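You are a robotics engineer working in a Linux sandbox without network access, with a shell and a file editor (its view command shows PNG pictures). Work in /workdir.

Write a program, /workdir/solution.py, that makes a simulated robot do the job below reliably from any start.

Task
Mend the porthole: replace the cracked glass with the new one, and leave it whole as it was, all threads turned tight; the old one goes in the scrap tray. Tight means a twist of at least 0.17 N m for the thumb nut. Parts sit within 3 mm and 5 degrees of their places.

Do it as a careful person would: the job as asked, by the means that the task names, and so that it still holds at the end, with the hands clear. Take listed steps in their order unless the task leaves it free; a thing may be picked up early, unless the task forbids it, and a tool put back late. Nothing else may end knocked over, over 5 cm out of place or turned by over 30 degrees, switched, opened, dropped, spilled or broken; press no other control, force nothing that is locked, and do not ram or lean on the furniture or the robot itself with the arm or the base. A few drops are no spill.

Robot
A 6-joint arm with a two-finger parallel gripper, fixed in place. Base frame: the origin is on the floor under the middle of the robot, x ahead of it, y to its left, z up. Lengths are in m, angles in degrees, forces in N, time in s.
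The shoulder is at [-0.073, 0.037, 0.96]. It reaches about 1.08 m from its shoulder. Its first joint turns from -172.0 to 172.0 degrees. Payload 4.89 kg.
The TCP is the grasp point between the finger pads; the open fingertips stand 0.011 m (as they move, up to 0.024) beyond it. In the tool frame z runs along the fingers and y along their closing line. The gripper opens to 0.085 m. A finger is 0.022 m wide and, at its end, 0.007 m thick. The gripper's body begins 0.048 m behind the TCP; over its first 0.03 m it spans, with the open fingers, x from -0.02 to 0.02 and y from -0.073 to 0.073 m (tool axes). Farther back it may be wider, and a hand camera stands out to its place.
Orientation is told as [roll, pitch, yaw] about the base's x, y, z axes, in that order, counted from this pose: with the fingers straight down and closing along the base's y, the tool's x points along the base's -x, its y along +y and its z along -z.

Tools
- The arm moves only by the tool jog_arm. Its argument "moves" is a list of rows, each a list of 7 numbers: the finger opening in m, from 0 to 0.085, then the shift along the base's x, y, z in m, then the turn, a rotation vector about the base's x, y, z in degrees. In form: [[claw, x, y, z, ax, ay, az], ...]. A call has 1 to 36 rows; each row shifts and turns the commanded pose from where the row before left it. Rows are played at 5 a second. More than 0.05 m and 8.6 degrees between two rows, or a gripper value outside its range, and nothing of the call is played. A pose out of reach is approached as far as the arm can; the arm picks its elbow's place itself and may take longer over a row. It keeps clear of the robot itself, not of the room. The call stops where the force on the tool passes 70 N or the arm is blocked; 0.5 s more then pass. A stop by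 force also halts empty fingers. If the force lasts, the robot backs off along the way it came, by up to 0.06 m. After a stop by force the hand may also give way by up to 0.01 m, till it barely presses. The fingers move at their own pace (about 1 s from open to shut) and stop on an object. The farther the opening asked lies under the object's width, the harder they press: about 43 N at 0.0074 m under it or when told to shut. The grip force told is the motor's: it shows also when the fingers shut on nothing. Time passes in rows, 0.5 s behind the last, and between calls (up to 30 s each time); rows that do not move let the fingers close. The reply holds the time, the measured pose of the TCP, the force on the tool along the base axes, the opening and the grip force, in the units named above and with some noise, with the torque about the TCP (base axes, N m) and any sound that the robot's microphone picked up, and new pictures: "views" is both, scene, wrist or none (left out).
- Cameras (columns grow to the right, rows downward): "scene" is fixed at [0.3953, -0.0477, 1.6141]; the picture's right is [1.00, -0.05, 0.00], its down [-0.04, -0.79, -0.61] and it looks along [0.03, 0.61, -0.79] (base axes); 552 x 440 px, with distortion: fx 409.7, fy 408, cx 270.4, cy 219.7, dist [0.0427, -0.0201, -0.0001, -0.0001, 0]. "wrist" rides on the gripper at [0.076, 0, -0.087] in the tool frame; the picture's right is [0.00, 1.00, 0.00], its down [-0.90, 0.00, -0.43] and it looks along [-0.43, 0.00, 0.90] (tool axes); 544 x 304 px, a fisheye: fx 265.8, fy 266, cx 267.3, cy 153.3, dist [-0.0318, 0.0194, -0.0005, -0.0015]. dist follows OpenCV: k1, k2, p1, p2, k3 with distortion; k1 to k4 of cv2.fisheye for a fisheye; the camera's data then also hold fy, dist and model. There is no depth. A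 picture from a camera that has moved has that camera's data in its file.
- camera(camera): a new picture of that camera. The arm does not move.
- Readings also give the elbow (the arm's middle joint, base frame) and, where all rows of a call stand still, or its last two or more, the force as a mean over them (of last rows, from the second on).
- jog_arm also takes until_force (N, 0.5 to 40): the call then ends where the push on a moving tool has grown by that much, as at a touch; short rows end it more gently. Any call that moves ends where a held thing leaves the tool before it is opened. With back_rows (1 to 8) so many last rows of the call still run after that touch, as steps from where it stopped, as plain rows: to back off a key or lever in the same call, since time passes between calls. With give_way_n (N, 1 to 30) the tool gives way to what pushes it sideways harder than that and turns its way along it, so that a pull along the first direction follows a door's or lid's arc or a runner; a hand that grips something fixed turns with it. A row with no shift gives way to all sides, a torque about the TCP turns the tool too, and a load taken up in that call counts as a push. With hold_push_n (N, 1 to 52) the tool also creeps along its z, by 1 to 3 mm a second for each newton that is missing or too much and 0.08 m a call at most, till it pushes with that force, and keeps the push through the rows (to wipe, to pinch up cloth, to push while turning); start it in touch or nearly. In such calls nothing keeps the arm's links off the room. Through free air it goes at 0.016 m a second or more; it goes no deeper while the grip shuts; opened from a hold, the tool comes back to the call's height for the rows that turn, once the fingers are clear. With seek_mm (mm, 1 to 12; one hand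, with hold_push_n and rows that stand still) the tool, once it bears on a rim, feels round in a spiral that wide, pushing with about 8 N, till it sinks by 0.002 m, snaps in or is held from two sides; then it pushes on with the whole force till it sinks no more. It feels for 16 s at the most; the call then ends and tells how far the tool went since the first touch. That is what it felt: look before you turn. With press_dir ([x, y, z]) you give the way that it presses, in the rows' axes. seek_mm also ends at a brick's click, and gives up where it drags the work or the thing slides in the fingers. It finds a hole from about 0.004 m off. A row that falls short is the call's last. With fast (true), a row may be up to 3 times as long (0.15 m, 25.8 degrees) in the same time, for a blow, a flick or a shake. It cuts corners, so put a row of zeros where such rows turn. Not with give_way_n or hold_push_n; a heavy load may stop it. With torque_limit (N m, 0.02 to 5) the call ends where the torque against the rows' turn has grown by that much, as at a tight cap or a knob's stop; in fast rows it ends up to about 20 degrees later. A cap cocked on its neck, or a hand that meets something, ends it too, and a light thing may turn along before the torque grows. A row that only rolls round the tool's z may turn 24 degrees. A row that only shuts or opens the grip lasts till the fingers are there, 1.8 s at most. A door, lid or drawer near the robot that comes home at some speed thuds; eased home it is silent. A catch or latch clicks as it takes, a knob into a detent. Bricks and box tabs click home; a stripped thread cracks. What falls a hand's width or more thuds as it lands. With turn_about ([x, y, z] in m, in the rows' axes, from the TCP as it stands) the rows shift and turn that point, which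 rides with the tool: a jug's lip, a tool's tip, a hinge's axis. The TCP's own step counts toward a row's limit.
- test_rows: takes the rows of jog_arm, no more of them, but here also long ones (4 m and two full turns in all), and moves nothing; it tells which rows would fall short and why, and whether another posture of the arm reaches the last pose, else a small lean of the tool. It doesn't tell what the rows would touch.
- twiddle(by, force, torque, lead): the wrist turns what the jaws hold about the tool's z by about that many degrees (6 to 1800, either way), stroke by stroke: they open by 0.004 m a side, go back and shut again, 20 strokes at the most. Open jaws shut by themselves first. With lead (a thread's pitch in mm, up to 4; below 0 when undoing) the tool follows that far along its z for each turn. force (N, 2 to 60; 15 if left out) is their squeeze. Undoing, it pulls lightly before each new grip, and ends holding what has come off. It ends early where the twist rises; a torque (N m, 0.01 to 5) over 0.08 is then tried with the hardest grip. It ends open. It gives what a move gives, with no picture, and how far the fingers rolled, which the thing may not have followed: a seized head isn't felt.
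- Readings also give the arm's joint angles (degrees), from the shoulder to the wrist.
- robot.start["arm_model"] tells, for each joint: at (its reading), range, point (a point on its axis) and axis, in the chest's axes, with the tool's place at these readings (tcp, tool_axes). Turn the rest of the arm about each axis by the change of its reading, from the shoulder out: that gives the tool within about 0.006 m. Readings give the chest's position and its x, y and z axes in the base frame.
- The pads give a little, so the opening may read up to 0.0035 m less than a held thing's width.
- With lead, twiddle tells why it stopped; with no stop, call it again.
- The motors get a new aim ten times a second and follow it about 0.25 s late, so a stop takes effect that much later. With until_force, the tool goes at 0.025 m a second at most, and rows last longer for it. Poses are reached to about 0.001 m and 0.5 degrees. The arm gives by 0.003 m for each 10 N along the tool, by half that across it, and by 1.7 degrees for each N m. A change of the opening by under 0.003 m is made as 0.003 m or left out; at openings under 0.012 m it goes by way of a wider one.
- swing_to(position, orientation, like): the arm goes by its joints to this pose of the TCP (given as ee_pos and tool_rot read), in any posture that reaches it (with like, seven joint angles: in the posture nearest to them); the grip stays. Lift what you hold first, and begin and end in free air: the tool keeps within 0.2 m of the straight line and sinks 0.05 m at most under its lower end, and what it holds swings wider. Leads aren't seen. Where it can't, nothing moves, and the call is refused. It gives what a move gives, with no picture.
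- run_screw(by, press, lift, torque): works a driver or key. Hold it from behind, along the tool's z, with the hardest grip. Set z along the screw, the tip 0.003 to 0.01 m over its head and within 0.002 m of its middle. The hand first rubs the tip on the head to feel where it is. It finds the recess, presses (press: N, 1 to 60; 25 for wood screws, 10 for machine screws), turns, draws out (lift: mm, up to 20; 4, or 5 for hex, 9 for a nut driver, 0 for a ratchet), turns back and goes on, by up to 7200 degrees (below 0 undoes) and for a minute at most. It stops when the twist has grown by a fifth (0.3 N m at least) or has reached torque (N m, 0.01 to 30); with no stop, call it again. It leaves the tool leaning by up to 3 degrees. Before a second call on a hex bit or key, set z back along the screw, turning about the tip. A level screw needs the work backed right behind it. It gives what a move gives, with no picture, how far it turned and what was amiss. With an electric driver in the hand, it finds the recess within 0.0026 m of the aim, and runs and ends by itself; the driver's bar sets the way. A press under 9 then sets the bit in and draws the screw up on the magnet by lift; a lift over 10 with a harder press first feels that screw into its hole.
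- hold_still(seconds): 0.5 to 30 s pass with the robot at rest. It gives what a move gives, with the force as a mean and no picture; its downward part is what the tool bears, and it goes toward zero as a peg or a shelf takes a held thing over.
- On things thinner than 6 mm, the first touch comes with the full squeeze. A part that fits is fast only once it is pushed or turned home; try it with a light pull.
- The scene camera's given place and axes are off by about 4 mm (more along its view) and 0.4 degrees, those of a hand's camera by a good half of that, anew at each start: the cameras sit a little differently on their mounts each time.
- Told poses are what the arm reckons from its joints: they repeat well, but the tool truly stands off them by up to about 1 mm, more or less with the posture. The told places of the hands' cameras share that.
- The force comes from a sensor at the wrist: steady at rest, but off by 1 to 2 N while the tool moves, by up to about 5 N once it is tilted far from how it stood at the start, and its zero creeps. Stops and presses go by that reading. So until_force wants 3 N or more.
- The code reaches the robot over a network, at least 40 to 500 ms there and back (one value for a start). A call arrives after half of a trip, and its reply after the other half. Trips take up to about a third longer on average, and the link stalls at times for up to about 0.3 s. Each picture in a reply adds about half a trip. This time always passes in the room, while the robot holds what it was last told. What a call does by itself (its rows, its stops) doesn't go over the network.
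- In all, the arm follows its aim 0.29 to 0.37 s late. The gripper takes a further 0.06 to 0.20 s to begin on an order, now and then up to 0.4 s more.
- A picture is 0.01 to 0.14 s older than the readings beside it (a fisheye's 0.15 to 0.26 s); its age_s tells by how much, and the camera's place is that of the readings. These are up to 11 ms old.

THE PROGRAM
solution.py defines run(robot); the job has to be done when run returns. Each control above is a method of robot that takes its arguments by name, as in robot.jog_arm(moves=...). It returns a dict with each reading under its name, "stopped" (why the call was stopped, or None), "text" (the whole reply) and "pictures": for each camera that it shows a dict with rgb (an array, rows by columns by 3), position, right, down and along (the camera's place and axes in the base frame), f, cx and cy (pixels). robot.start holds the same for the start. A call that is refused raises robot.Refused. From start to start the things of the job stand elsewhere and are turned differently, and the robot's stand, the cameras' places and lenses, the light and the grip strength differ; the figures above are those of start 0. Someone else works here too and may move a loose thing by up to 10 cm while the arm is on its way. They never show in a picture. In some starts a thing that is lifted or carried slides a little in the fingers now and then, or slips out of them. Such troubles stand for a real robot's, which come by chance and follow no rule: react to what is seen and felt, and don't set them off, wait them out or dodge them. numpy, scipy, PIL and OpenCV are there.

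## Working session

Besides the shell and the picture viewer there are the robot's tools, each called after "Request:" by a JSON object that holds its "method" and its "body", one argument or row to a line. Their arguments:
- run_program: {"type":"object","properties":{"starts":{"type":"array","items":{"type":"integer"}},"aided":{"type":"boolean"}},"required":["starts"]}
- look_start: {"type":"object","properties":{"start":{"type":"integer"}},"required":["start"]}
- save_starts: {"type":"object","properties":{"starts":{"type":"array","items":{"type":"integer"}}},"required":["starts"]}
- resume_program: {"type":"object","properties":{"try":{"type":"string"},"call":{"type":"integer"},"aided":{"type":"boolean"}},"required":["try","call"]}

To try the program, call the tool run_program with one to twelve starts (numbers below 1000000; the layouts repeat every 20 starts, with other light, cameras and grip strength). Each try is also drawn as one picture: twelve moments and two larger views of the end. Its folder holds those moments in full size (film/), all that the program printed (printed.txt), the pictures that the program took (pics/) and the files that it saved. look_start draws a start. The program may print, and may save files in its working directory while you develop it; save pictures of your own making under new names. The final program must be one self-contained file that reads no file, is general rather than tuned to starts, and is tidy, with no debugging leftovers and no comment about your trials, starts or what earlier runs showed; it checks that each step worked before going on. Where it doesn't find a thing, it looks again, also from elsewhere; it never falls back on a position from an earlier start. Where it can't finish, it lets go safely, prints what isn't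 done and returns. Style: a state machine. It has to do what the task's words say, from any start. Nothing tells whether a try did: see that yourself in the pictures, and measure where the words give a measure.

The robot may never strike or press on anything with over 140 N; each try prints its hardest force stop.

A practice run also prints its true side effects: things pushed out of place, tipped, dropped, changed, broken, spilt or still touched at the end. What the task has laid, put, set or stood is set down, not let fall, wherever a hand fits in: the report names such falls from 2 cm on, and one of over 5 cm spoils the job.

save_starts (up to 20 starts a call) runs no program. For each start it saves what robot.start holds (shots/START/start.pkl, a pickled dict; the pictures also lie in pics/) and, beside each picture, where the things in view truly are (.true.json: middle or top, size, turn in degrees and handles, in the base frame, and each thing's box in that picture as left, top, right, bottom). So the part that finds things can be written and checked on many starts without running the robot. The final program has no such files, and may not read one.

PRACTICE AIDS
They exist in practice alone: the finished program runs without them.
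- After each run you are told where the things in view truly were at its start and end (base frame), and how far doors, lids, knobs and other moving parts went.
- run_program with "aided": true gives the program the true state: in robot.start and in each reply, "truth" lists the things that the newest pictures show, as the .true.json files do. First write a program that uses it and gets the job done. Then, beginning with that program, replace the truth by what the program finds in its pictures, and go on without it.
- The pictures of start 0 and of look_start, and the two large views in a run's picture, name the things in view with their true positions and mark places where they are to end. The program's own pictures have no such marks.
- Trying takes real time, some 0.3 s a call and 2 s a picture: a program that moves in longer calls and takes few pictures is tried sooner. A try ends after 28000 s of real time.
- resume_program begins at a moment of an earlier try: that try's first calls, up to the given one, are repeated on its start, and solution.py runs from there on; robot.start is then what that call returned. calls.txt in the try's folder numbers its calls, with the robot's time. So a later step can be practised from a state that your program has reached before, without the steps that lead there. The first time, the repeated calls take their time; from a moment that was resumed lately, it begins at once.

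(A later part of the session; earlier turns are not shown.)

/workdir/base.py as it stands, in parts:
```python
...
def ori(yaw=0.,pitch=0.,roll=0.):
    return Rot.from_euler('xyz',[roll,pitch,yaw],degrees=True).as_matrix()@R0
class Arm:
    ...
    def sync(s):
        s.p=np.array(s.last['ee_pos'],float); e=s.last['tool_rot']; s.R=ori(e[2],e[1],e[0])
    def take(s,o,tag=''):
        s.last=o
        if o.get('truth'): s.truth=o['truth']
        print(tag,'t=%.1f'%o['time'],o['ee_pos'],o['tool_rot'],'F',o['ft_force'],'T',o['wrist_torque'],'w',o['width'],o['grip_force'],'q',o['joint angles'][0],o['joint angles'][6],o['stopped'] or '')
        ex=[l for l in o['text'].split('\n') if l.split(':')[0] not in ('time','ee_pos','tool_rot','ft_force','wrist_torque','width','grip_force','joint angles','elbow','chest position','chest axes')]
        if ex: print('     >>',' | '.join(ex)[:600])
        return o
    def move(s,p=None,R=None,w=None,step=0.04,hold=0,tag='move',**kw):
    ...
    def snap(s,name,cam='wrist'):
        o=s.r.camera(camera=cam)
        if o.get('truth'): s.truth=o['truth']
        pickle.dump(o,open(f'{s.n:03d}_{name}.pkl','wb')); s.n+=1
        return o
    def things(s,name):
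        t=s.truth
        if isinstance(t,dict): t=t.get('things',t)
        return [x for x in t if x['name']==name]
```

```bash
cd /workdir; ls -R runs/002_start0; cat runs/002_start0/calls.txt | head -8; head -c 3000 runs/002_start0/printed.txt
```

```text
runs/002_start0:
000_hi.pkl
001_lo.pkl
002_top.pkl
003_y90.pkl
004_side.pkl
005_board.pkl
006_board.pkl
007_glass.pkl
008_glass.pkl
calls.txt
film
film.png
pics
printed.txt
solution.py

runs/002_start0/film:
00_0s.png
01_6s.png
02_6s.png
03_14s.png
04_14s.png
05_20s.png
06_20s.png
07_26s.png
08_26s.png
09_32s.png
10_32s.png
11_35s.png

runs/002_start0/pics:
000_scene.json
000_scene.png
000_wrist.json
000_wrist.png
002_wrist.json
002_wrist.png
005_wrist.json
005_wrist.png
007_wrist.json
007_wrist.png
011_wrist.json
011_wrist.png
016_wrist.json
016_wrist.png
020_wrist.json
020_wrist.png
022_wrist.json
022_wrist.png
024_wrist.json
024_wrist.png
027_wrist.json
027_wrist.png
1 3.6 s jog_arm
2 3.7 s camera
3 5.6 s jog_arm
4 5.8 s camera
5 8.0 s jog_arm
6 8.1 s camera
7 10.2 s jog_arm
8 13.8 s jog_arm
[{'name': 'porthole frame', 'centre': [0.502, 0.466, 0.774], 'size': [0.17, 0.17, 0.069], 'yaw': -97.0, 'tilt': 0, 'foot_top_z': [0.74, 0.809]}, {'name': 'glass', 'centre': [0.572, 0.324, 0.758], 'size': [0.052, 0.052, 0.016], 'yaw': -171.0, 'tilt': 0, 'foot_top_z': [0.75, 0.766]}, {'name': 'porthole gasket', 'centre': [0.502, 0.466, 0.783], 'size': [0.058, 0.058, 0.008], 'yaw': -97.0, 'tilt': 0, 'foot_top_z': [0.779, 0.787]}, {'name': 'porthole bezel', 'centre': [0.514, 0.464, 0.792], 'size': [0.099, 0.088, 0.009], 'yaw': -97.0, 'tilt': 0, 'foot_top_z': [0.787, 0.796]}, {'name': 'porthole guard', 'centre': [0.514, 0.464, 0.806], 'size': [0.099, 0.088, 0.02], 'yaw': -97.0, 'tilt': 0, 'foot_top_z': [0.796, 0.816]}, {'name':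 'thumb nut', 'centre': [0.549, 0.46, 0.807], 'size': [0.025, 0.025, 0.014], 'yaw': -97.0, 'tilt': 0, 'foot_top_z': [0.8, 0.814]}, {'name': 'thumb nut', 'centre': [0.484, 0.509, 0.807], 'size': [0.025, 0.025, 0.014], 'yaw': -97.0, 'tilt': 0, 'foot_top_z': [0.8, 0.814]}, {'name': 'thumb nut', 'centre': [0.474, 0.428, 0.807], 'size': [0.025, 0.025, 0.014], 'yaw': -97.0, 'tilt': 0, 'foot_top_z': [0.8, 0.814]}, {'name': 'cracked glass', 'centre': [0.502, 0.466, 0.776], 'size': [0.052, 0.052, 0.016], 'yaw': -97.0, 'tilt': 0, 'foot_top_z': [0.768, 0.784]}, {'name': 'scrap', 'top': [0.535, 0.66, 0.744], 'size': [0.124, 0.114], 'yaw': -78.0}]
move t=3.6 [0.5019, 0.4664, 0.9498] [0.1, 0.0, 0.0] F [-0.4, 0.2, 0.0] T [-0.03, -0.07, 0.0] w 0.0851 0.0 q 34.5 34.5 
     >> mean force: [0.38, 0.39, -0.03] | joints allow a turn about the tool's z of: [140.0, -210.0]
move t=5.6 [0.5013, 0.4662, 0.8494] [0.1, 0.0, 0.0] F [-0.4, 0.3, 0.2] T [-0.05, -0.06, 0.02] w 0.0851 0.1 q 34.5 34.5 
     >> mean force: [0.46, 0.09, 0.07] | joints allow a turn about the tool's z of: [140.0, -210.0]
dict_keys(['stopped', 'text', 'taken', 'truth', 'pictures']) taken [{'name': 'porthole frame', 'centre': [0.502, 0.466, 0.774], 'size': [0.17, 0.17, 0.069], 'yaw': -97.0, 'tilt': 0, 'foot_top_z': [0.74, 0.809]}, {'name': 'glass', 'centre': [0.572, 0.324, 0.758], 'size': [0.052, 0.052, 0.016], 'yaw': -171.0, 'tilt': 0, 'foot_top_z': [0.75, 0.766]}, {'name': 'porthole gasket', 'centre': [0.502, 0.466, 0.783], 'size': [0.058, 0.058, 0.008], 'yaw': -97.0, 'tilt': 0, 'foot_top_z': [0.779, 0.787]}, {'name': 'porthole bezel', 'centre': [0.514, 0.464, 0.792], 'size': [0.099, 0.088, 0.009], 'yaw': -97.0, 'tilt': 0, 'foot_top_z': [0.787, 0.796]}, {'name': 'porthole guard', 'centre': [0.514, 0.464, 0.806], 'size': [0.099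, 0.088, 0.02], 'yaw': -97.0, 'tilt': 0, 'foot_top_z': [0.796, 0.816]}, {'name': 'thumb nut', 'centre': [0.549, 0.46, 0.807], 'size': [0.025, 0.025, 0.014], 'yaw': -97.0, 'tilt': 0, 'foot_top_z': [0.8, 0.814]}, {'name': 'thumb nut', 'centre': [0.484, 0.509, 0.807], 'size': [0.025, 0.025, 0.014], 'yaw': -97.0, 'tilt': 0, 'foot_top_z': [0.8, 0.814]}, {'name': 'thumb nut', 'centre': [0.474, 0.428, 0.807], 'size': [0.025, 0.025, 0.014], 'yaw': -97.0, 'tilt': 0, 'foo
```

```bash
cd /workdir; cat > show.py <<'E'
import sys,cv2,numpy as np,glob
# usage: show.py out scale cols files...
out,sc,cols=sys.argv[1],float(sys.argv[2]),int(sys.argv[3])
ims=[]
for f in sys.argv[4:]:
    crop=None
    if '@' in f: f,c=f.split('@'); crop=list(map(int,c.split(',')))
    if f.endswith('.pkl'):
        import pickle
        o=pickle.load(open(f,'rb')); p=o.get('pictures',{'x':o}); im=list(p.values())[0]['rgb'][:,:,::-1].copy()
    else: im=cv2.imread(f)
    if crop: im=im[crop[1]:crop[3],crop[0]:crop[2]]
    im=cv2.resize(im,None,fx=sc,fy=sc,interpolation=cv2.INTER_CUBIC)
    cv2.putText(im,f.split('/')[-1][:-4],(3,12),0,0.45,(0,255,255),1)
    ims.append(im)
H=max(i.shape[0] for i in ims);W=max(i.shape[1] for i in ims)
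ims=[cv2.copyMakeBorder(i,0,H-i.shape[0],0,W-i.shape[1],0) for i in ims]
while len(ims)%cols: ims.append(ims[0]*0)
cv2.imwrite(out,np.vstack([np.hstack(ims[i:i+cols]) for i in range(0,len(ims),cols)]))
E
R=runs/002_start0; python3 show.py v/a.png 1.5 2 $R/00[0-5]*.pkl; python3 show.py v/b.png 4 2 $R/001_lo.pkl@160,20,380,220 $R/004_side.pkl@160,40,380,240;  python3 show.py v/c.png 1.5 2 $R/00[5-8]*.pkl
```

```text
(no output)
```

View /workdir/v/a.png

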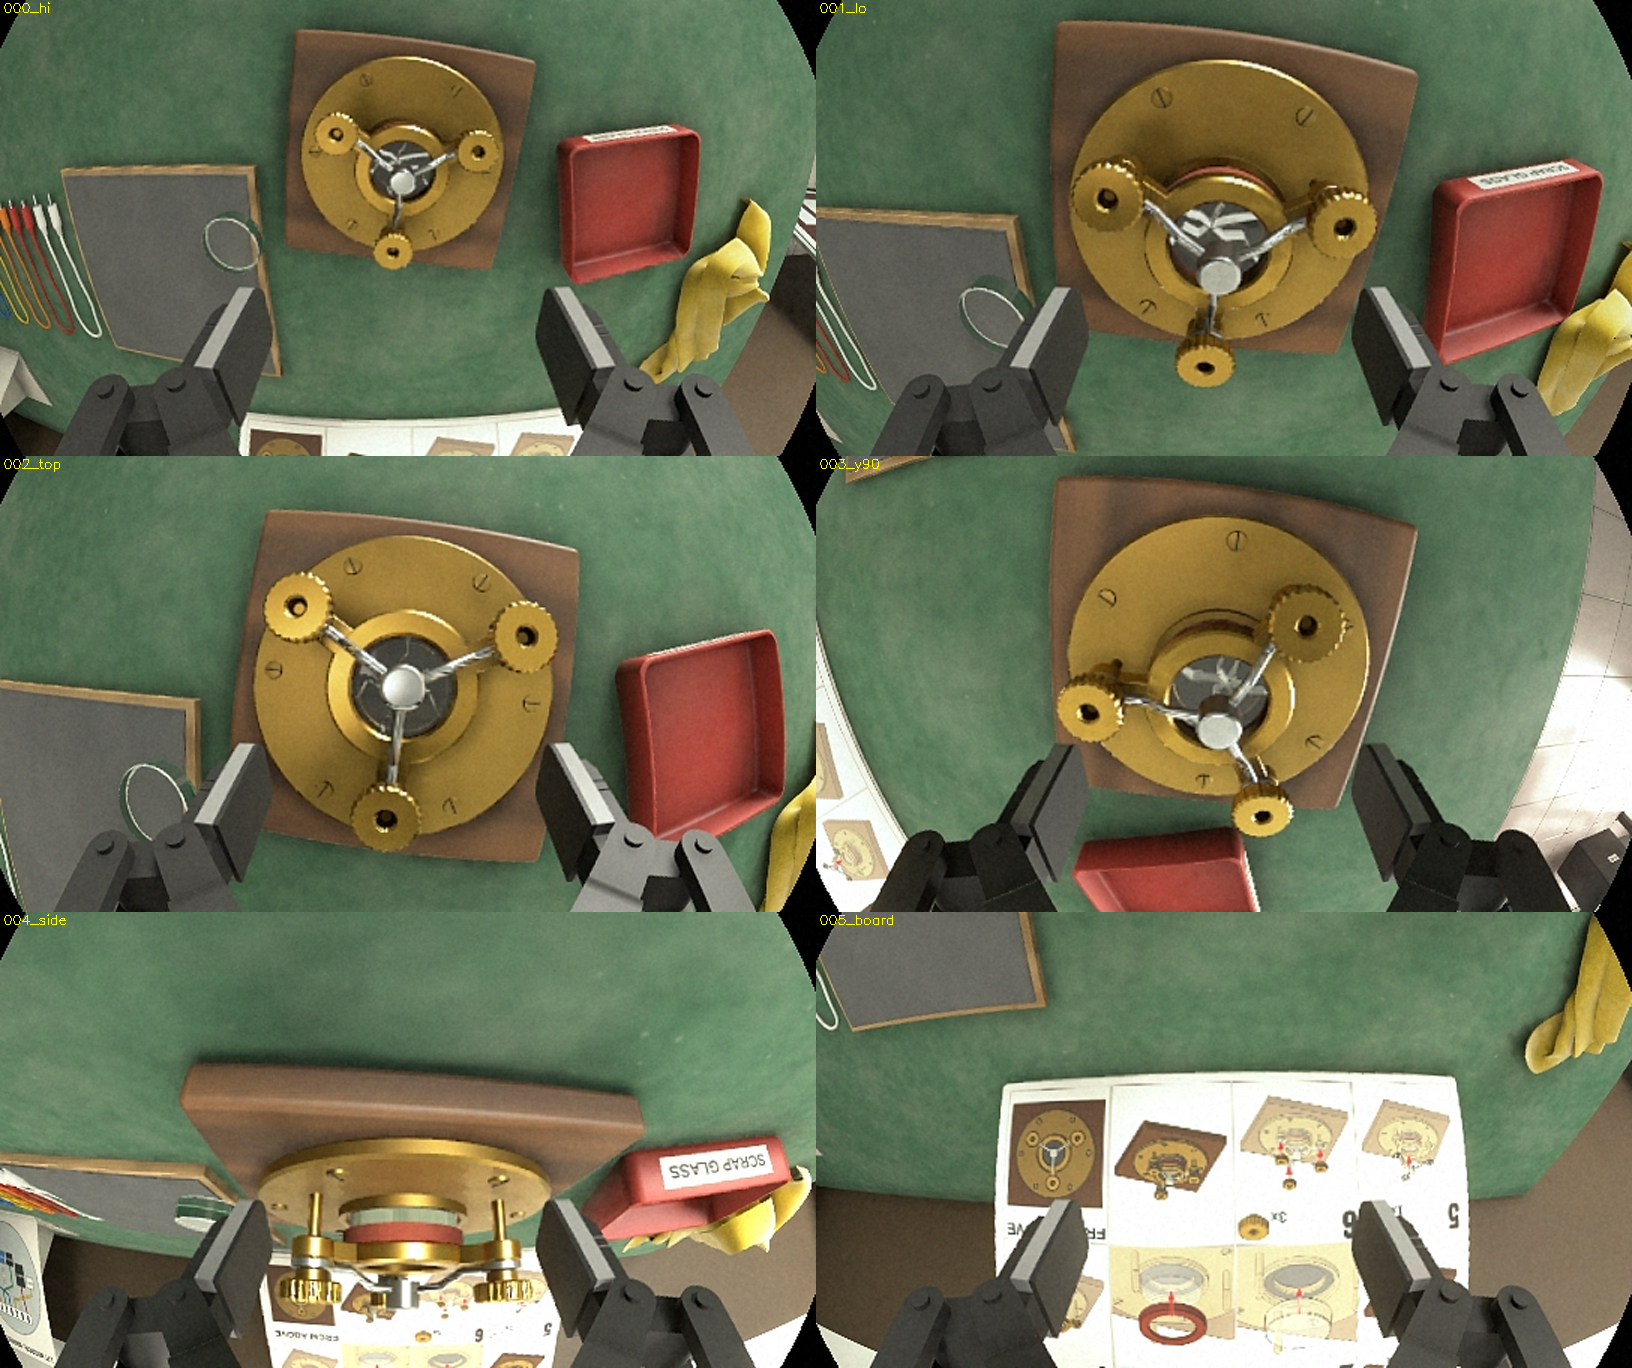

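View /workdir/v/b.png

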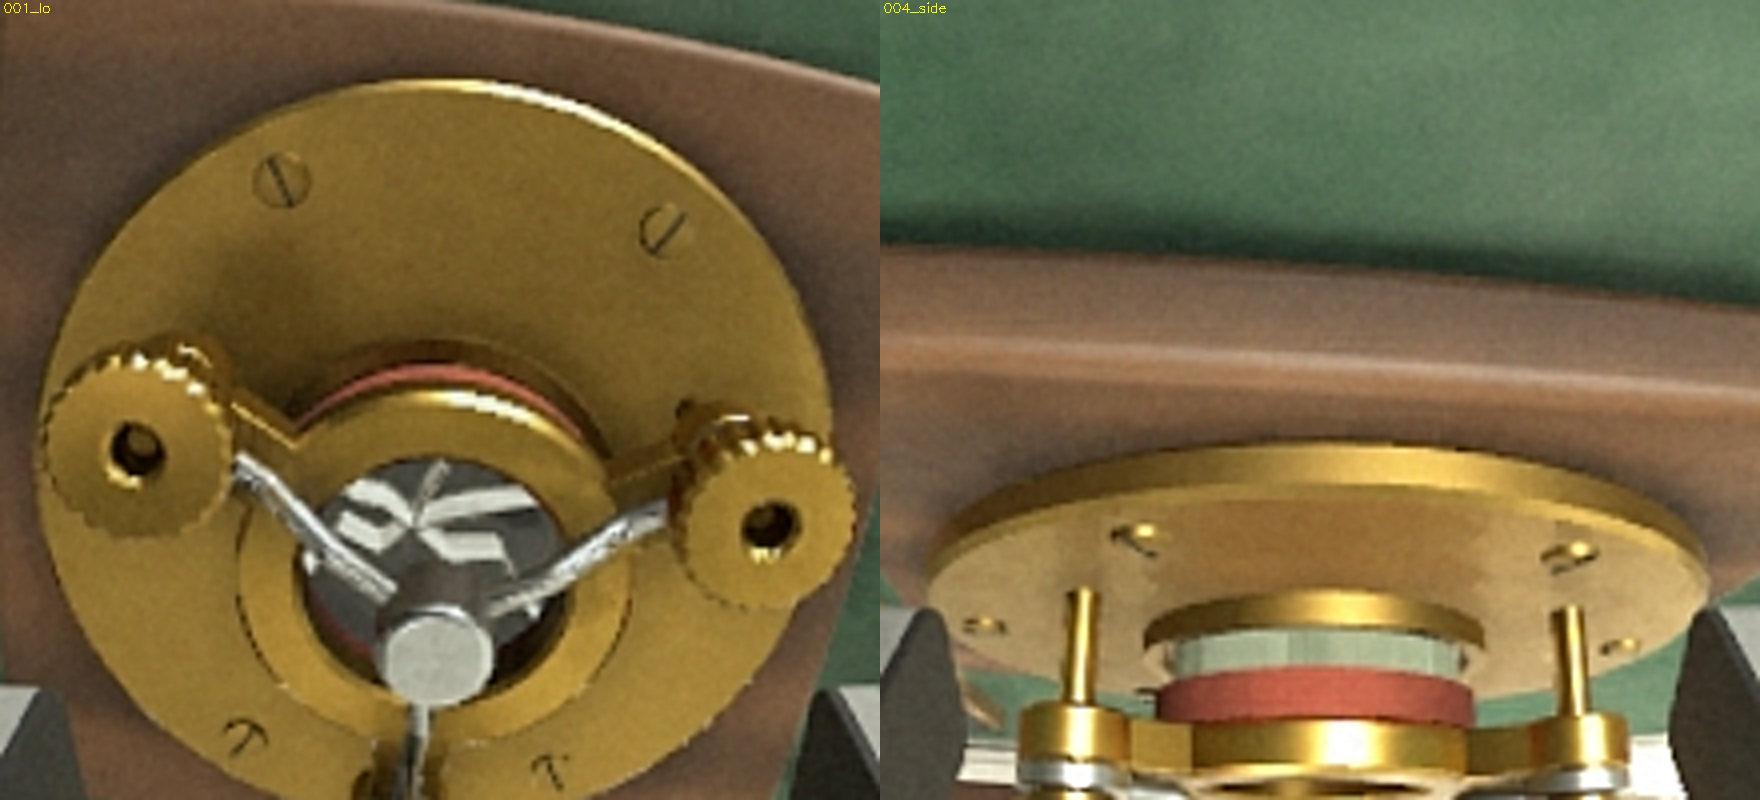

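View /workdir/v/c.png

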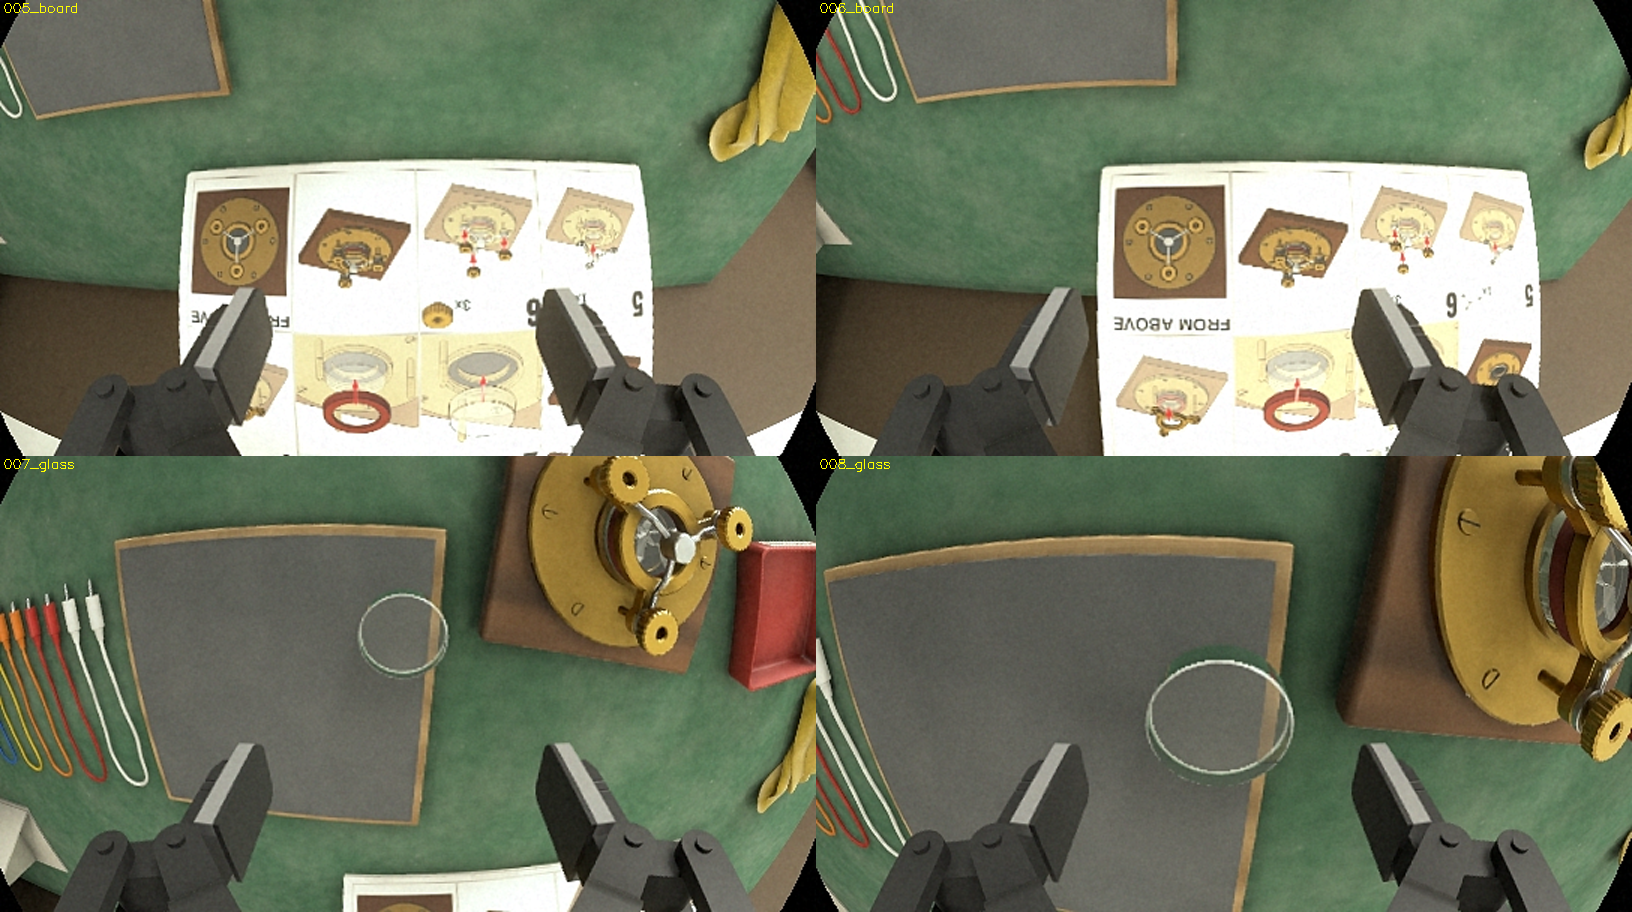

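```bash
cd /workdir; cat > e2.py <<'E'
def tr(a,*names):
    o=a.r.camera(camera='scene'); a.truth=o['truth']
    for x in a.truth:
        if any(n in x['name'] for n in names): print('    TRUTH',x['name'],x.get('centre'),x.get('yaw'),x.get('tilt'),x.get('foot_top_z'))
def run(robot):
    a=Arm(robot)
    f=a.things('porthole frame')[0]; c=np.array(f['centre'])
    nuts=[np.array(x['centre']) for x in a.things('thumb nut')]
    a.move([c[0]+0.17,c[1],0.9])
    for w in (0.085,0.07,0.058,0.04,0.025,0.0):
        a.move([c[0]+0.17,c[1],0.775],w=w,hold=6)
        a.move([c[0]+0.17,c[1],0.745],step=0.002,until_force=4,tag='touch %.3f'%w)
        a.take(robot.hold_still(seconds=0.5))
    a.move([c[0]+0.17,c[1],0.9],w=0.04)
    n=nuts[0]
    a.move([n[0],n[1],0.86],R=ori(-7),hold=2); a.snap('nut')
    a.move([n[0],n[1],0.806+0.024],hold=2,step=0.01,w=0.036); a.snap('nut')
    for k in range(4):
        o=a.take(robot.twiddle(by=-1080,force=20,torque=0.6,lead=-1.0),'tw'); a.sync()
        print(o.keys())
        a.snap('tw'); tr(a,'nut','frame')
        if o['grip_force']>3: break
E
cat base.py e2.py > solution.py
```

```text
(no output)
```

Request:
{"method": "run_program", "body": {
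  "starts": [0],
  "aided": true
}}

```text
start 0: the program ran to its end; ended at 234 s after 33 calls; force stops 0; side effects: ph nut1 is still touched; picture: runs/003_start0/film.png
truly, at the start (base frame, m): porthole frame middle [0.502, 0.466, 0.774], turned -97.0 degrees; glass middle [0.572, 0.324, 0.758], turned -171.0 degrees; porthole gasket middle [0.502, 0.466, 0.783], turned -97.0 degrees; porthole bezel middle [0.514, 0.464, 0.792], turned -97.0 degrees; porthole guard middle [0.514, 0.464, 0.806], turned -97.0 degrees; thumb nut middle [0.549, 0.46, 0.807], turned -97.0 degrees; thumb nut middle [0.484, 0.509, 0.807], turned -97.0 degrees; thumb nut middle [0.474, 0.428, 0.807], turned -97.0 degrees; cracked glass middle [0.502, 0.466, 0.776], turned -97.0 degrees; scrap top [0.535, 0.66, 0.744], turned -78.0 degrees
truly, at the end (base frame, m): porthole frame middle [0.502, 0.466, 0.774], turned -97.0 degrees; glass middle [0.572, 0.324, 0.758], turned -171.0 degrees; porthole gasket middle [0.502, 0.466, 0.783], turned -97.0 degrees; porthole bezel middle [0.514, 0.464, 0.792], turned -97.0 degrees; porthole guard middle [0.514, 0.464, 0.806], turned -97.0 degrees; thumb nut middle [0.549, 0.46, 0.818], turned -88.0 degrees; thumb nut middle [0.474, 0.428, 0.807], turned -97.0 degrees; cracked glass middle [0.502, 0.466, 0.776], turned -97.0 degrees; scrap top [0.535, 0.66, 0.744], turned -78.0 degrees; scrap tray middle [0.535, 0.66, 0.756], turned -78.0 degrees; porthole parts board middle [0.618, 0.229, 0.745], turned -93.0 degrees; leaflet middle [0.91, 0.479, 0.873], turned -89.0 degrees; duster middle [0.648, 0.819, 0.76], its own corners [[0.53, 0.824, 0.741], [0.651, 0.878, 0.741], [0.76, 0.739, 0.765], [0.728, 0.833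, 0.758]], 21% lying open; white plug middle [0.546, 0.085, 0.746], turned -90.0 degrees; white lead middle [0.648, 0.07, 0.743]; white plug middle [0.546, 0.055, 0.746], turned -90.0 degrees
0.5] T [0.04, -0.01, -0.02] w 0.04 0.0 q 27.3 27.2 
     >> joints allow a turn about the tool's z of: [140.0, -200.0]
move t=45.2 [0.549, 0.4604, 0.8601] [0.1, -0.1, -6.9] F [0.4, 0.1, 0.0] T [0.02, 0.06, 0.01] w 0.04 0.1 q 31.8 38.7 
     >> mean force: [0.33, -0.17, -0.31] | joints allow a turn about the tool's z of: [130.0, -210.0]
move t=47.2 [0.5489, 0.4601, 0.8295] [0.1, -0.1, -6.9] F [0.2, -0.2, 0.5] T [0.02, 0.03, 0.01] w 0.0358 0.0 q 31.7 38.7 
     >> mean force: [0.3, -0.06, 0.17] | joints allow a turn about the tool's z of: [130.0, -210.0]
tw t=118.9 [0.5486, 0.4597, 0.8337] [-0.4, -0.4, -177.3] F [0.0, 0.1, 0.0] T [-0.02, 0.0, 0.0] w 0.0378 0.0 q 31.5 -151.2 
     >> mean force: [0.15, -0.01, 0.04] | fingers rolled: -910.0 | strokes: 6
dict_keys(['stopped', 'text', 'time', 'ee_pos', 'tool_rot', 'ft_force', 'mean force', 'wrist_torque', 'width', 'grip_force', 'joint angles', 'elbow', 'chest position', 'chest axes', 'fingers rolled', 'strokes', 'truth', 'pictures'])
    TRUTH porthole frame [0.502, 0.466, 0.774] -97.0 0 [0.74, 0.809]
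    TRUTH thumb nut [0.549, 0.46, 0.81] 92.0 0 [0.803, 0.817]
    TRUTH thumb nut [0.474, 0.428, 0.807] -97.0 0 [0.8, 0.814]
tw t=185.6 [0.549, 0.4601, 0.8364] [0.6, -0.5, -177.4] F [0.2, 0.1, 0.1] T [-0.01, 0.02, 0.0] w 0.0378 0.1 q 31.9 -150.7 
     >> mean force: [0.23, -0.05, -0.09] | fingers rolled: -720.0 | strokes: 5
dict_keys(['stopped', 'text', 'time', 'ee_pos', 'tool_rot', 'ft_force', 'mean force', 'wrist_torque', 'width', 'grip_force', 'joint angles', 'elbow', 'chest position', 'chest axes', 'fingers rolled', 'strokes', 'truth', 'pictures'])
    TRUTH porthole frame [0.502, 0.466, 0.774] -97.0 0 [0.74, 0.809]
    TRUTH thumb nut [0.549, 0.46, 0.812] 92.0 0 [0.805, 0.819]
    TRUTH thumb nut [0.474, 0.428, 0.807] -97.0 0 [0.8, 0.814]
tw t=233.9 [0.5487, 0.4603, 0.8432] [0.3, -0.6, -177.3] F [0.0, -0.2, -0.6] T [0.02, -0.01, 0.0] w 0.025 42.9 q 31.8 -150.9 it has come off its thread and is still held
     >> fingers rolled: -540.0 | strokes: 4 | stopped: it has come off its thread and is still held
dict_keys(['stopped', 'text', 'time', 'ee_pos', 'tool_rot', 'ft_force', 'wrist_torque', 'width', 'grip_force', 'joint angles', 'elbow', 'chest position', 'chest axes', 'fingers rolled', 'strokes', 'truth', 'pictures'])
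    TRUTH porthole frame [0.502, 0.466, 0.774] -97.0 0 [0.74, 0.809]
    TRUTH thumb nut [0.549, 0.46, 0.818] -88.0 0 [0.811, 0.825]
    TRUTH thumb nut [0.474, 0.428, 0.807] -97.0 0 [0.8, 0.814]
```

```bash
cd /workdir; cat $(ls -d runs/* | tail -1)/printed.txt | sed 's/| joints allow[^|]*//'
```

```text
move t=4.2 [0.6712, 0.4656, 0.8995] [0.0, 0.1, 0.0] F [-0.3, -0.3, -0.1] T [0.03, -0.06, 0.01] w 0.0851 0.0 q 27.2 27.2 
     >> joints allow a turn about the tool's z of: [140.0, -200.0]
move t=7.0 [0.6716, 0.4656, 0.7751] [0.1, -0.1, 0.0] F [0.2, -0.1, 0.3] T [0.02, 0.04, 0.02] w 0.0851 0.0 q 27.2 27.2 
     >> mean force: [0.38, 0.0, 0.16] 
touch 0.085 t=10.7 [0.6716, 0.4659, 0.7511] [0.0, 0.0, 0.0] F [0.2, 0.1, 1.0] T [0.01, 0.0, 0.02] w 0.0851 0.3 q 27.3 27.2 stopped in row 15: the force on the tool changed by as much as was asked; the commanded pose now lies on the row's line, as far along as the tool got
     >> joints allow a turn about the tool's z of: [140.0, -200.0] | stopped in row 15: the force on the tool changed by as much as was asked; the commanded pose now lies on the row's line, as far along as the tool got
 t=11.8 [0.6716, 0.4659, 0.7511] [0.0, 0.0, 0.0] F [0.0, -0.1, 0.5] T [0.03, -0.01, 0.03] w 0.0851 0.4 q 27.3 27.2 
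     >> mean force: [0.25, -0.15, 0.63]
move t=14.1 [0.6714, 0.466, 0.7744] [0.0, 0.0, 0.0] F [0.3, 0.0, -0.5] T [0.01, 0.03, -0.01] w 0.0704 0.0 q 27.3 27.2 
     >> mean force: [0.17, -0.2, -0.29] 
touch 0.070 t=17.1 [0.6711, 0.4659, 0.7566] [0.0, 0.0, 0.0] F [0.0, -0.3, 1.6] T [0.05, -0.01, 0.01] w 0.0704 0.2 q 27.3 27.2 stopped in row 12: the force on the tool changed by as much as was asked; the commanded pose now lies on the row's line, as far along as the tool got
     >> joints allow a turn about the tool's z of: [140.0, -200.0] | stopped in row 12: the force on the tool changed by as much as was asked; the commanded pose now lies on the row's line, as far along as the tool got
 t=18.3 [0.6711, 0.4659, 0.7566] [0.0, 0.0, 0.0] F [-0.1, -0.1, 0.5] T [0.0, 0.0, 0.01] w 0.0704 0.2 q 27.3 27.2 
     >> mean force: [0.09, -0.24, 0.63]
move t=20.5 [0.6722, 0.4661, 0.7745] [0.0, 0.0, 0.0] F [0.3, -0.2, -0.4] T [0.03, 0.05, 0.0] w 0.0582 0.0 q 27.2 27.2 
     >> mean force: [0.13, -0.16, -0.6] 
touch 0.058 t=23.3 [0.6721, 0.4661, 0.7596] [0.0, 0.0, 0.0] F [0.8, 0.3, 1.3] T [0.0, 0.06, 0.01] w 0.0582 0.0 q 27.3 27.2 stopped in row 11: the force on the tool changed by as much as was asked; the commanded pose now lies on the row's line, as far along as the tool got
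     >> joints allow a turn about the tool's z of: [140.0, -200.0] | stopped in row 11: the force on the tool changed by as much as was asked; the commanded pose now lies on the row's line, as far along as the tool got
 t=24.4 [0.6721, 0.466, 0.7596] [0.0, 0.0, 0.1] F [0.2, -0.1, 0.5] T [0.02, 0.03, 0.01] w 0.0582 0.1 q 27.2 27.2 
     >> mean force: [0.29, 0.13, 0.53]
move t=26.7 [0.672, 0.4658, 0.7748] [0.0, 0.0, 0.1] F [0.2, 0.0, -0.4] T [0.01, 0.04, -0.01] w 0.0403 0.0 q 27.2 27.2 
     >> mean force: [0.02, -0.08, -0.42] 
touch 0.040 t=29.1 [0.672, 0.4661, 0.7628] [0.0, 0.0, 0.0] F [0.6, -0.1, 0.9] T [0.02, 0.02, 0.03] w 0.0403 0.0 q 27.3 27.2 stopped in row 9: the force on the tool changed by as much as was asked; the commanded pose now lies on the row's line, as far along as the tool got
     >> joints allow a turn about the tool's z of: [140.0, -200.0] | stopped in row 9: the force on the tool changed by as much as was asked; the commanded pose now lies on the row's line, as far along as the tool got
 t=30.2 [0.672, 0.4662, 0.7628] [0.0, 0.0, 0.1] F [0.2, 0.0, 0.4] T [0.01, 0.02, 0.03] w 0.0403 0.0 q 27.3 27.2 
     >> mean force: [0.29, -0.02, 0.39]
move t=32.5 [0.6723, 0.4651, 0.775] [0.0, 0.0, 0.1] F [0.2, 0.2, -0.2] T [-0.04, 0.04, 0.0] w 0.0253 0.0 q 27.2 27.1 
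     >> mean force: [0.03, -0.13, -0.3] 
touch 0.025 t=34.8 [0.6722, 0.465, 0.7641] [0.0, 0.0, 0.1] F [0.5, 0.1, 0.5] T [0.0, 0.0, 0.02] w 0.0253 0.1 q 27.2 27.1 stopped in row 8: the force on the tool changed by as much as was asked; the commanded pose now lies on the row's line, as far along as the tool got
     >> joints allow a turn about the tool's z of: [140.0, -200.0] | stopped in row 8: the force on the tool changed by as much as was asked; the commanded pose now lies on the row's line, as far along as the tool got
 t=35.9 [0.6722, 0.465, 0.7641] [0.0, 0.0, 0.1] F [0.0, -0.1, 0.4] T [0.02, 0.01, 0.02] w 0.0253 0.1 q 27.2 27.1 
     >> mean force: [0.34, -0.11, 0.19]
move t=38.1 [0.6723, 0.4664, 0.7754] [0.0, 0.0, 0.1] F [0.2, -0.3, -0.1] T [0.06, 0.02, -0.01] w 0.0 30.3 q 27.3 27.2 
     >> mean force: [0.16, -0.26, -0.46] 
touch 0.000 t=40.4 [0.6723, 0.4662, 0.7643] [0.0, 0.0, 0.1] F [0.4, -0.2, 0.4] T [0.04, 0.01, 0.02] w 0.0 30.5 q 27.3 27.2 stopped in row 8: the force on the tool changed by as much as was asked; the commanded pose now lies on the row's line, as far along as the tool got
     >> joints allow a turn about the tool's z of: [140.0, -200.0] | stopped in row 8: the force on the tool changed by as much as was asked; the commanded pose now lies on the row's line, as far along as the tool got
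 t=41.5 [0.6723, 0.4662, 0.7643] [0.0, 0.0, 0.1] F [0.1, 0.1, 0.2] T [-0.03, 0.02, 0.02] w 0.0 30.2 q 27.3 27.2 
     >> mean force: [0.18, -0.05, 0.39]
move t=43.2 [0.6718, 0.4663, 0.8999] [0.0, -0.1, 0.1] F [-0.1, -0.2, -0.5] T [0.04, -0.01, -0.02] w 0.04 0.0 q 27.3 27.2 
     >> joints allow a turn about the tool's z of: [140.0, -200.0]
move t=45.2 [0.549, 0.4604, 0.8601] [0.1, -0.1, -6.9] F [0.4, 0.1, 0.0] T [0.02, 0.06, 0.01] w 0.04 0.1 q 31.8 38.7 
     >> mean force: [0.33, -0.17, -0.31] 
move t=47.2 [0.5489, 0.4601, 0.8295] [0.1, -0.1, -6.9] F [0.2, -0.2, 0.5] T [0.02, 0.03, 0.01] w 0.0358 0.0 q 31.7 38.7 
     >> mean force: [0.3, -0.06, 0.17] 
tw t=118.9 [0.5486, 0.4597, 0.8337] [-0.4, -0.4, -177.3] F [0.0, 0.1, 0.0] T [-0.02, 0.0, 0.0] w 0.0378 0.0 q 31.5 -151.2 
     >> mean force: [0.15, -0.01, 0.04] | fingers rolled: -910.0 | strokes: 6
dict_keys(['stopped', 'text', 'time', 'ee_pos', 'tool_rot', 'ft_force', 'mean force', 'wrist_torque', 'width', 'grip_force', 'joint angles', 'elbow', 'chest position', 'chest axes', 'fingers rolled', 'strokes', 'truth', 'pictures'])
    TRUTH porthole frame [0.502, 0.466, 0.774] -97.0 0 [0.74, 0.809]
    TRUTH thumb nut [0.549, 0.46, 0.81] 92.0 0 [0.803, 0.817]
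    TRUTH thumb nut [0.474, 0.428, 0.807] -97.0 0 [0.8, 0.814]
tw t=185.6 [0.549, 0.4601, 0.8364] [0.6, -0.5, -177.4] F [0.2, 0.1, 0.1] T [-0.01, 0.02, 0.0] w 0.0378 0.1 q 31.9 -150.7 
     >> mean force: [0.23, -0.05, -0.09] | fingers rolled: -720.0 | strokes: 5
dict_keys(['stopped', 'text', 'time', 'ee_pos', 'tool_rot', 'ft_force', 'mean force', 'wrist_torque', 'width', 'grip_force', 'joint angles', 'elbow', 'chest position', 'chest axes', 'fingers rolled', 'strokes', 'truth', 'pictures'])
    TRUTH porthole frame [0.502, 0.466, 0.774] -97.0 0 [0.74, 0.809]
    TRUTH thumb nut [0.549, 0.46, 0.812] 92.0 0 [0.805, 0.819]
    TRUTH thumb nut [0.474, 0.428, 0.807] -97.0 0 [0.8, 0.814]
tw t=233.9 [0.5487, 0.4603, 0.8432] [0.3, -0.6, -177.3] F [0.0, -0.2, -0.6] T [0.02, -0.01, 0.0] w 0.025 42.9 q 31.8 -150.9 it has come off its thread and is still held
     >> fingers rolled: -540.0 | strokes: 4 | stopped: it has come off its thread and is still held
dict_keys(['stopped', 'text', 'time', 'ee_pos', 'tool_rot', 'ft_force', 'wrist_torque', 'width', 'grip_force', 'joint angles', 'elbow', 'chest position', 'chest axes', 'fingers rolled', 'strokes', 'truth', 'pictures'])
    TRUTH porthole frame [0.502, 0.466, 0.774] -97.0 0 [0.74, 0.809]
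    TRUTH thumb nut [0.549, 0.46, 0.818] -88.0 0 [0.811, 0.825]
    TRUTH thumb nut [0.474, 0.428, 0.807] -97.0 0 [0.8, 0.814]
```

```bash
cd /workdir; ls -la --time-style=full-iso solution.py runs/003_start0 runs/003_start0/pics | awk '{print $7,$9}' | head -30; R=runs/003_start0; python3 show.py v/a.png 1.5 2 $R/00[0-4]*.pkl; cat $R/calls.txt | tail -14
```

```text
03:04:05.075550592 solution.py
 
 
 
03:14:37.315556489 .
03:04:15.483530261 ..
03:04:41.887191832 000_nut.pkl
03:04:43.320109067 001_nut.pkl
03:08:28.644170741 002_tw.pkl
03:11:40.044525311 003_tw.pkl
03:14:17.548180546 004_tw.pkl
00:00:00.000000000 calls.txt
03:14:37.275556487 film
00:00:00.000000000 film.png
03:14:18.117707604 pics
03:14:18.123555679 printed.txt
03:04:15.491878732 solution.py
 
 
 
03:14:18.117707604 .
03:14:37.315556489 ..
00:00:00.000000000 000_scene.json
00:00:00.000000000 000_scene.png
00:00:00.000000000 000_wrist.json
00:00:00.000000000 000_wrist.png
00:00:00.000000000 029_wrist.json
00:00:00.000000000 029_wrist.png
00:00:00.000000000 031_wrist.json
00:00:00.000000000 031_wrist.png
20 43.2 s jog_arm
21 45.2 s jog_arm
22 45.3 s camera
23 47.2 s jog_arm
24 47.3 s camera
25 118.9 s twiddle
26 119.0 s camera
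27 119.2 s camera
28 185.6 s twiddle
29 185.7 s camera
30 185.9 s camera
31 233.9 s twiddle
32 234.1 s camera
33 234.3 s camera
```

View /workdir/v/a.png

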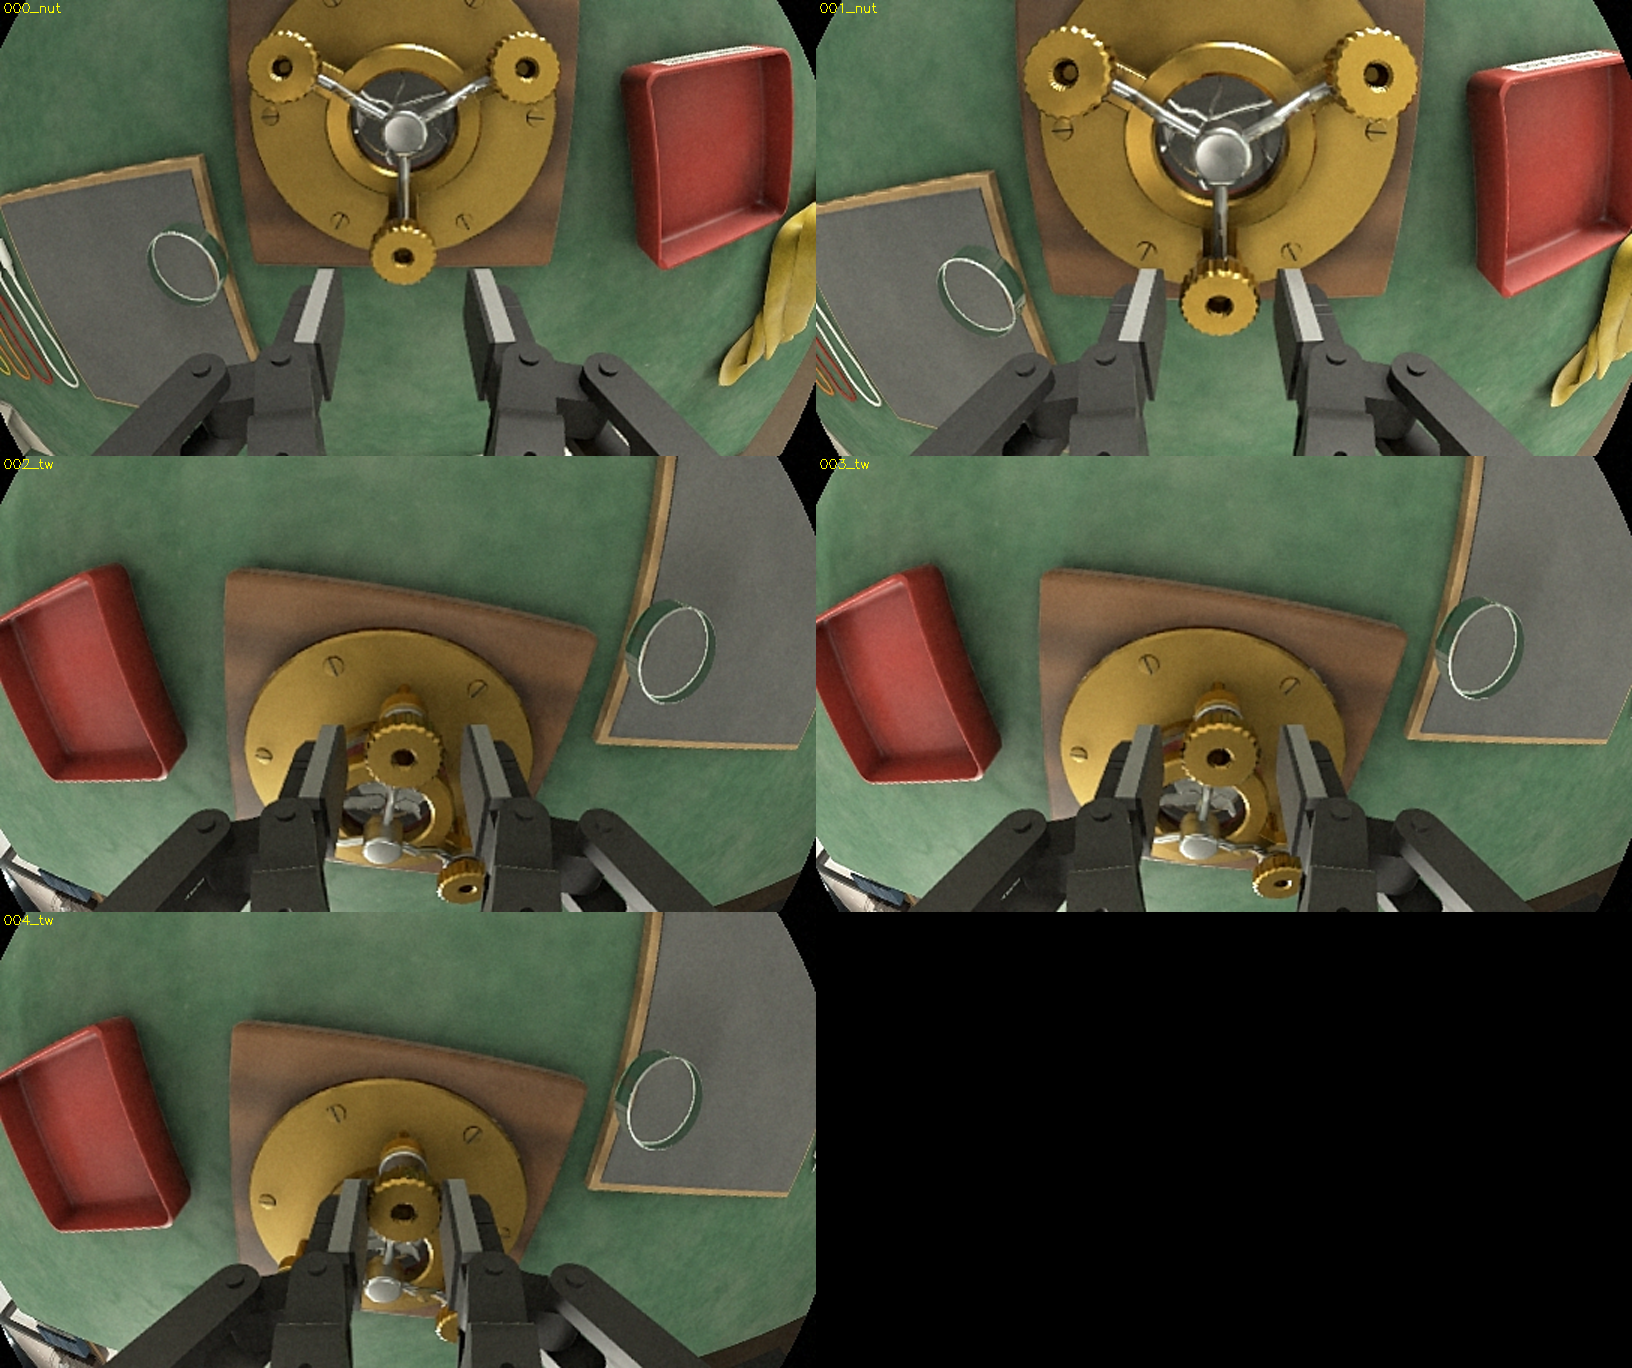

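```bash
cd /workdir; python3 - <<'E'
s=open('base.py').read()
s=s.replace("if ex: print('     >>',' | '.join(ex)[:600])","ex=[l for l in ex if not l.startswith('joints allow') and not l.startswith('stopped')]\n        if ex: print('     >>',' | '.join(ex)[:600])")
s=s.replace("o['stopped'] or '')","(o['stopped'] or '')[:90])")
s+='''
    def rows(s,rows,tag='rows',**kw):
        rows=[[float(x) for x in r] for r in rows]
        o=s.take(s.r.jog_arm(moves=rows,**kw),tag)
        s.w=rows[-1][0]
        if o['stopped']: s.sync()
        else:
            for r in rows:
                s.p=s.p+np.array(r[1:4]); s.R=Rot.from_rotvec(r[4:],degrees=True).as_matrix()@s.R
        return o
    def roll_to(s,q7,**kw):
        d=s.last['joint angles'][6]-q7
        n=max(1,int(np.ceil(abs(d)/24)))
        return s.rows([[s.w,0,0,0,0,0,d/n]]*n,'roll',**kw)
def tr(a,*names):
    o=a.r.camera(camera='scene'); a.truth=o['truth']
    for x in a.truth:
        if any(n in x['name'] for n in names): print('    TRUTH',x['name'],x.get('centre'),x.get('yaw'),x.get('tilt'),x.get('foot_top_z'))
def ext(w): return 0.011+np.sqrt(0.0575**2-(0.037-(0.085-w)/2)**2)-0.044
'''
open('base.py','w').write(s)
E
cat > e3.py <<'E'
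import time
def run(robot):
    a=Arm(robot)
    f=a.things('porthole frame')[0]; c=np.array(f['centre'])
    nuts=[np.array(x['centre']) for x in a.things('thumb nut')]
    n=nuts[0]
    a.move([n[0],n[1],0.87],R=ori(0),w=0.034)
    for d,kw in ((72,dict(fast=True)),(48,dict(fast=True)),(25,dict(fast=True))):
        try:
            a.rows([[a.w,0,0,0,0,0,d]]*2+[[a.w,0,0,0,0,0,-d]]*2,'fast%d'%d,**kw); break
        except robot.Refused as e: print('refused',e)
    try: a.rows([[a.w,0,0,0.0001,0,0,23.9]]*2,'lead')
    except robot.Refused as e: print('refused',e)
    a.roll_to(166)
    a.move([n[0],n[1],0.83],step=0.02)
    for k in range(8):
        t0=time.time()
        a.rows([[0.019,0,0,0,0,0,0]]+[[0.019,0,0,0,0,0,23.8]]*14,'stroke%d'%k)
        if k>=5:
            o=a.move(a.p+[0,0,0.004],step=0.002,until_force=5,tag='pull')
            if not o['stopped']: break
        a.rows([[0.034,0,0,0,0,0,0]]+[[0.034,0,0,0.0009,0,0,0]]+[[0.034,0,0,0,0,0,-23.8]]*14,'back')
        print('real',time.time()-t0)
    tr(a,'nut','frame')
    a.move(a.p+[0,0,0.03],step=0.02)
    a.snap('held')
E
cat base.py e3.py > solution.py
```

```text
(no output)
```

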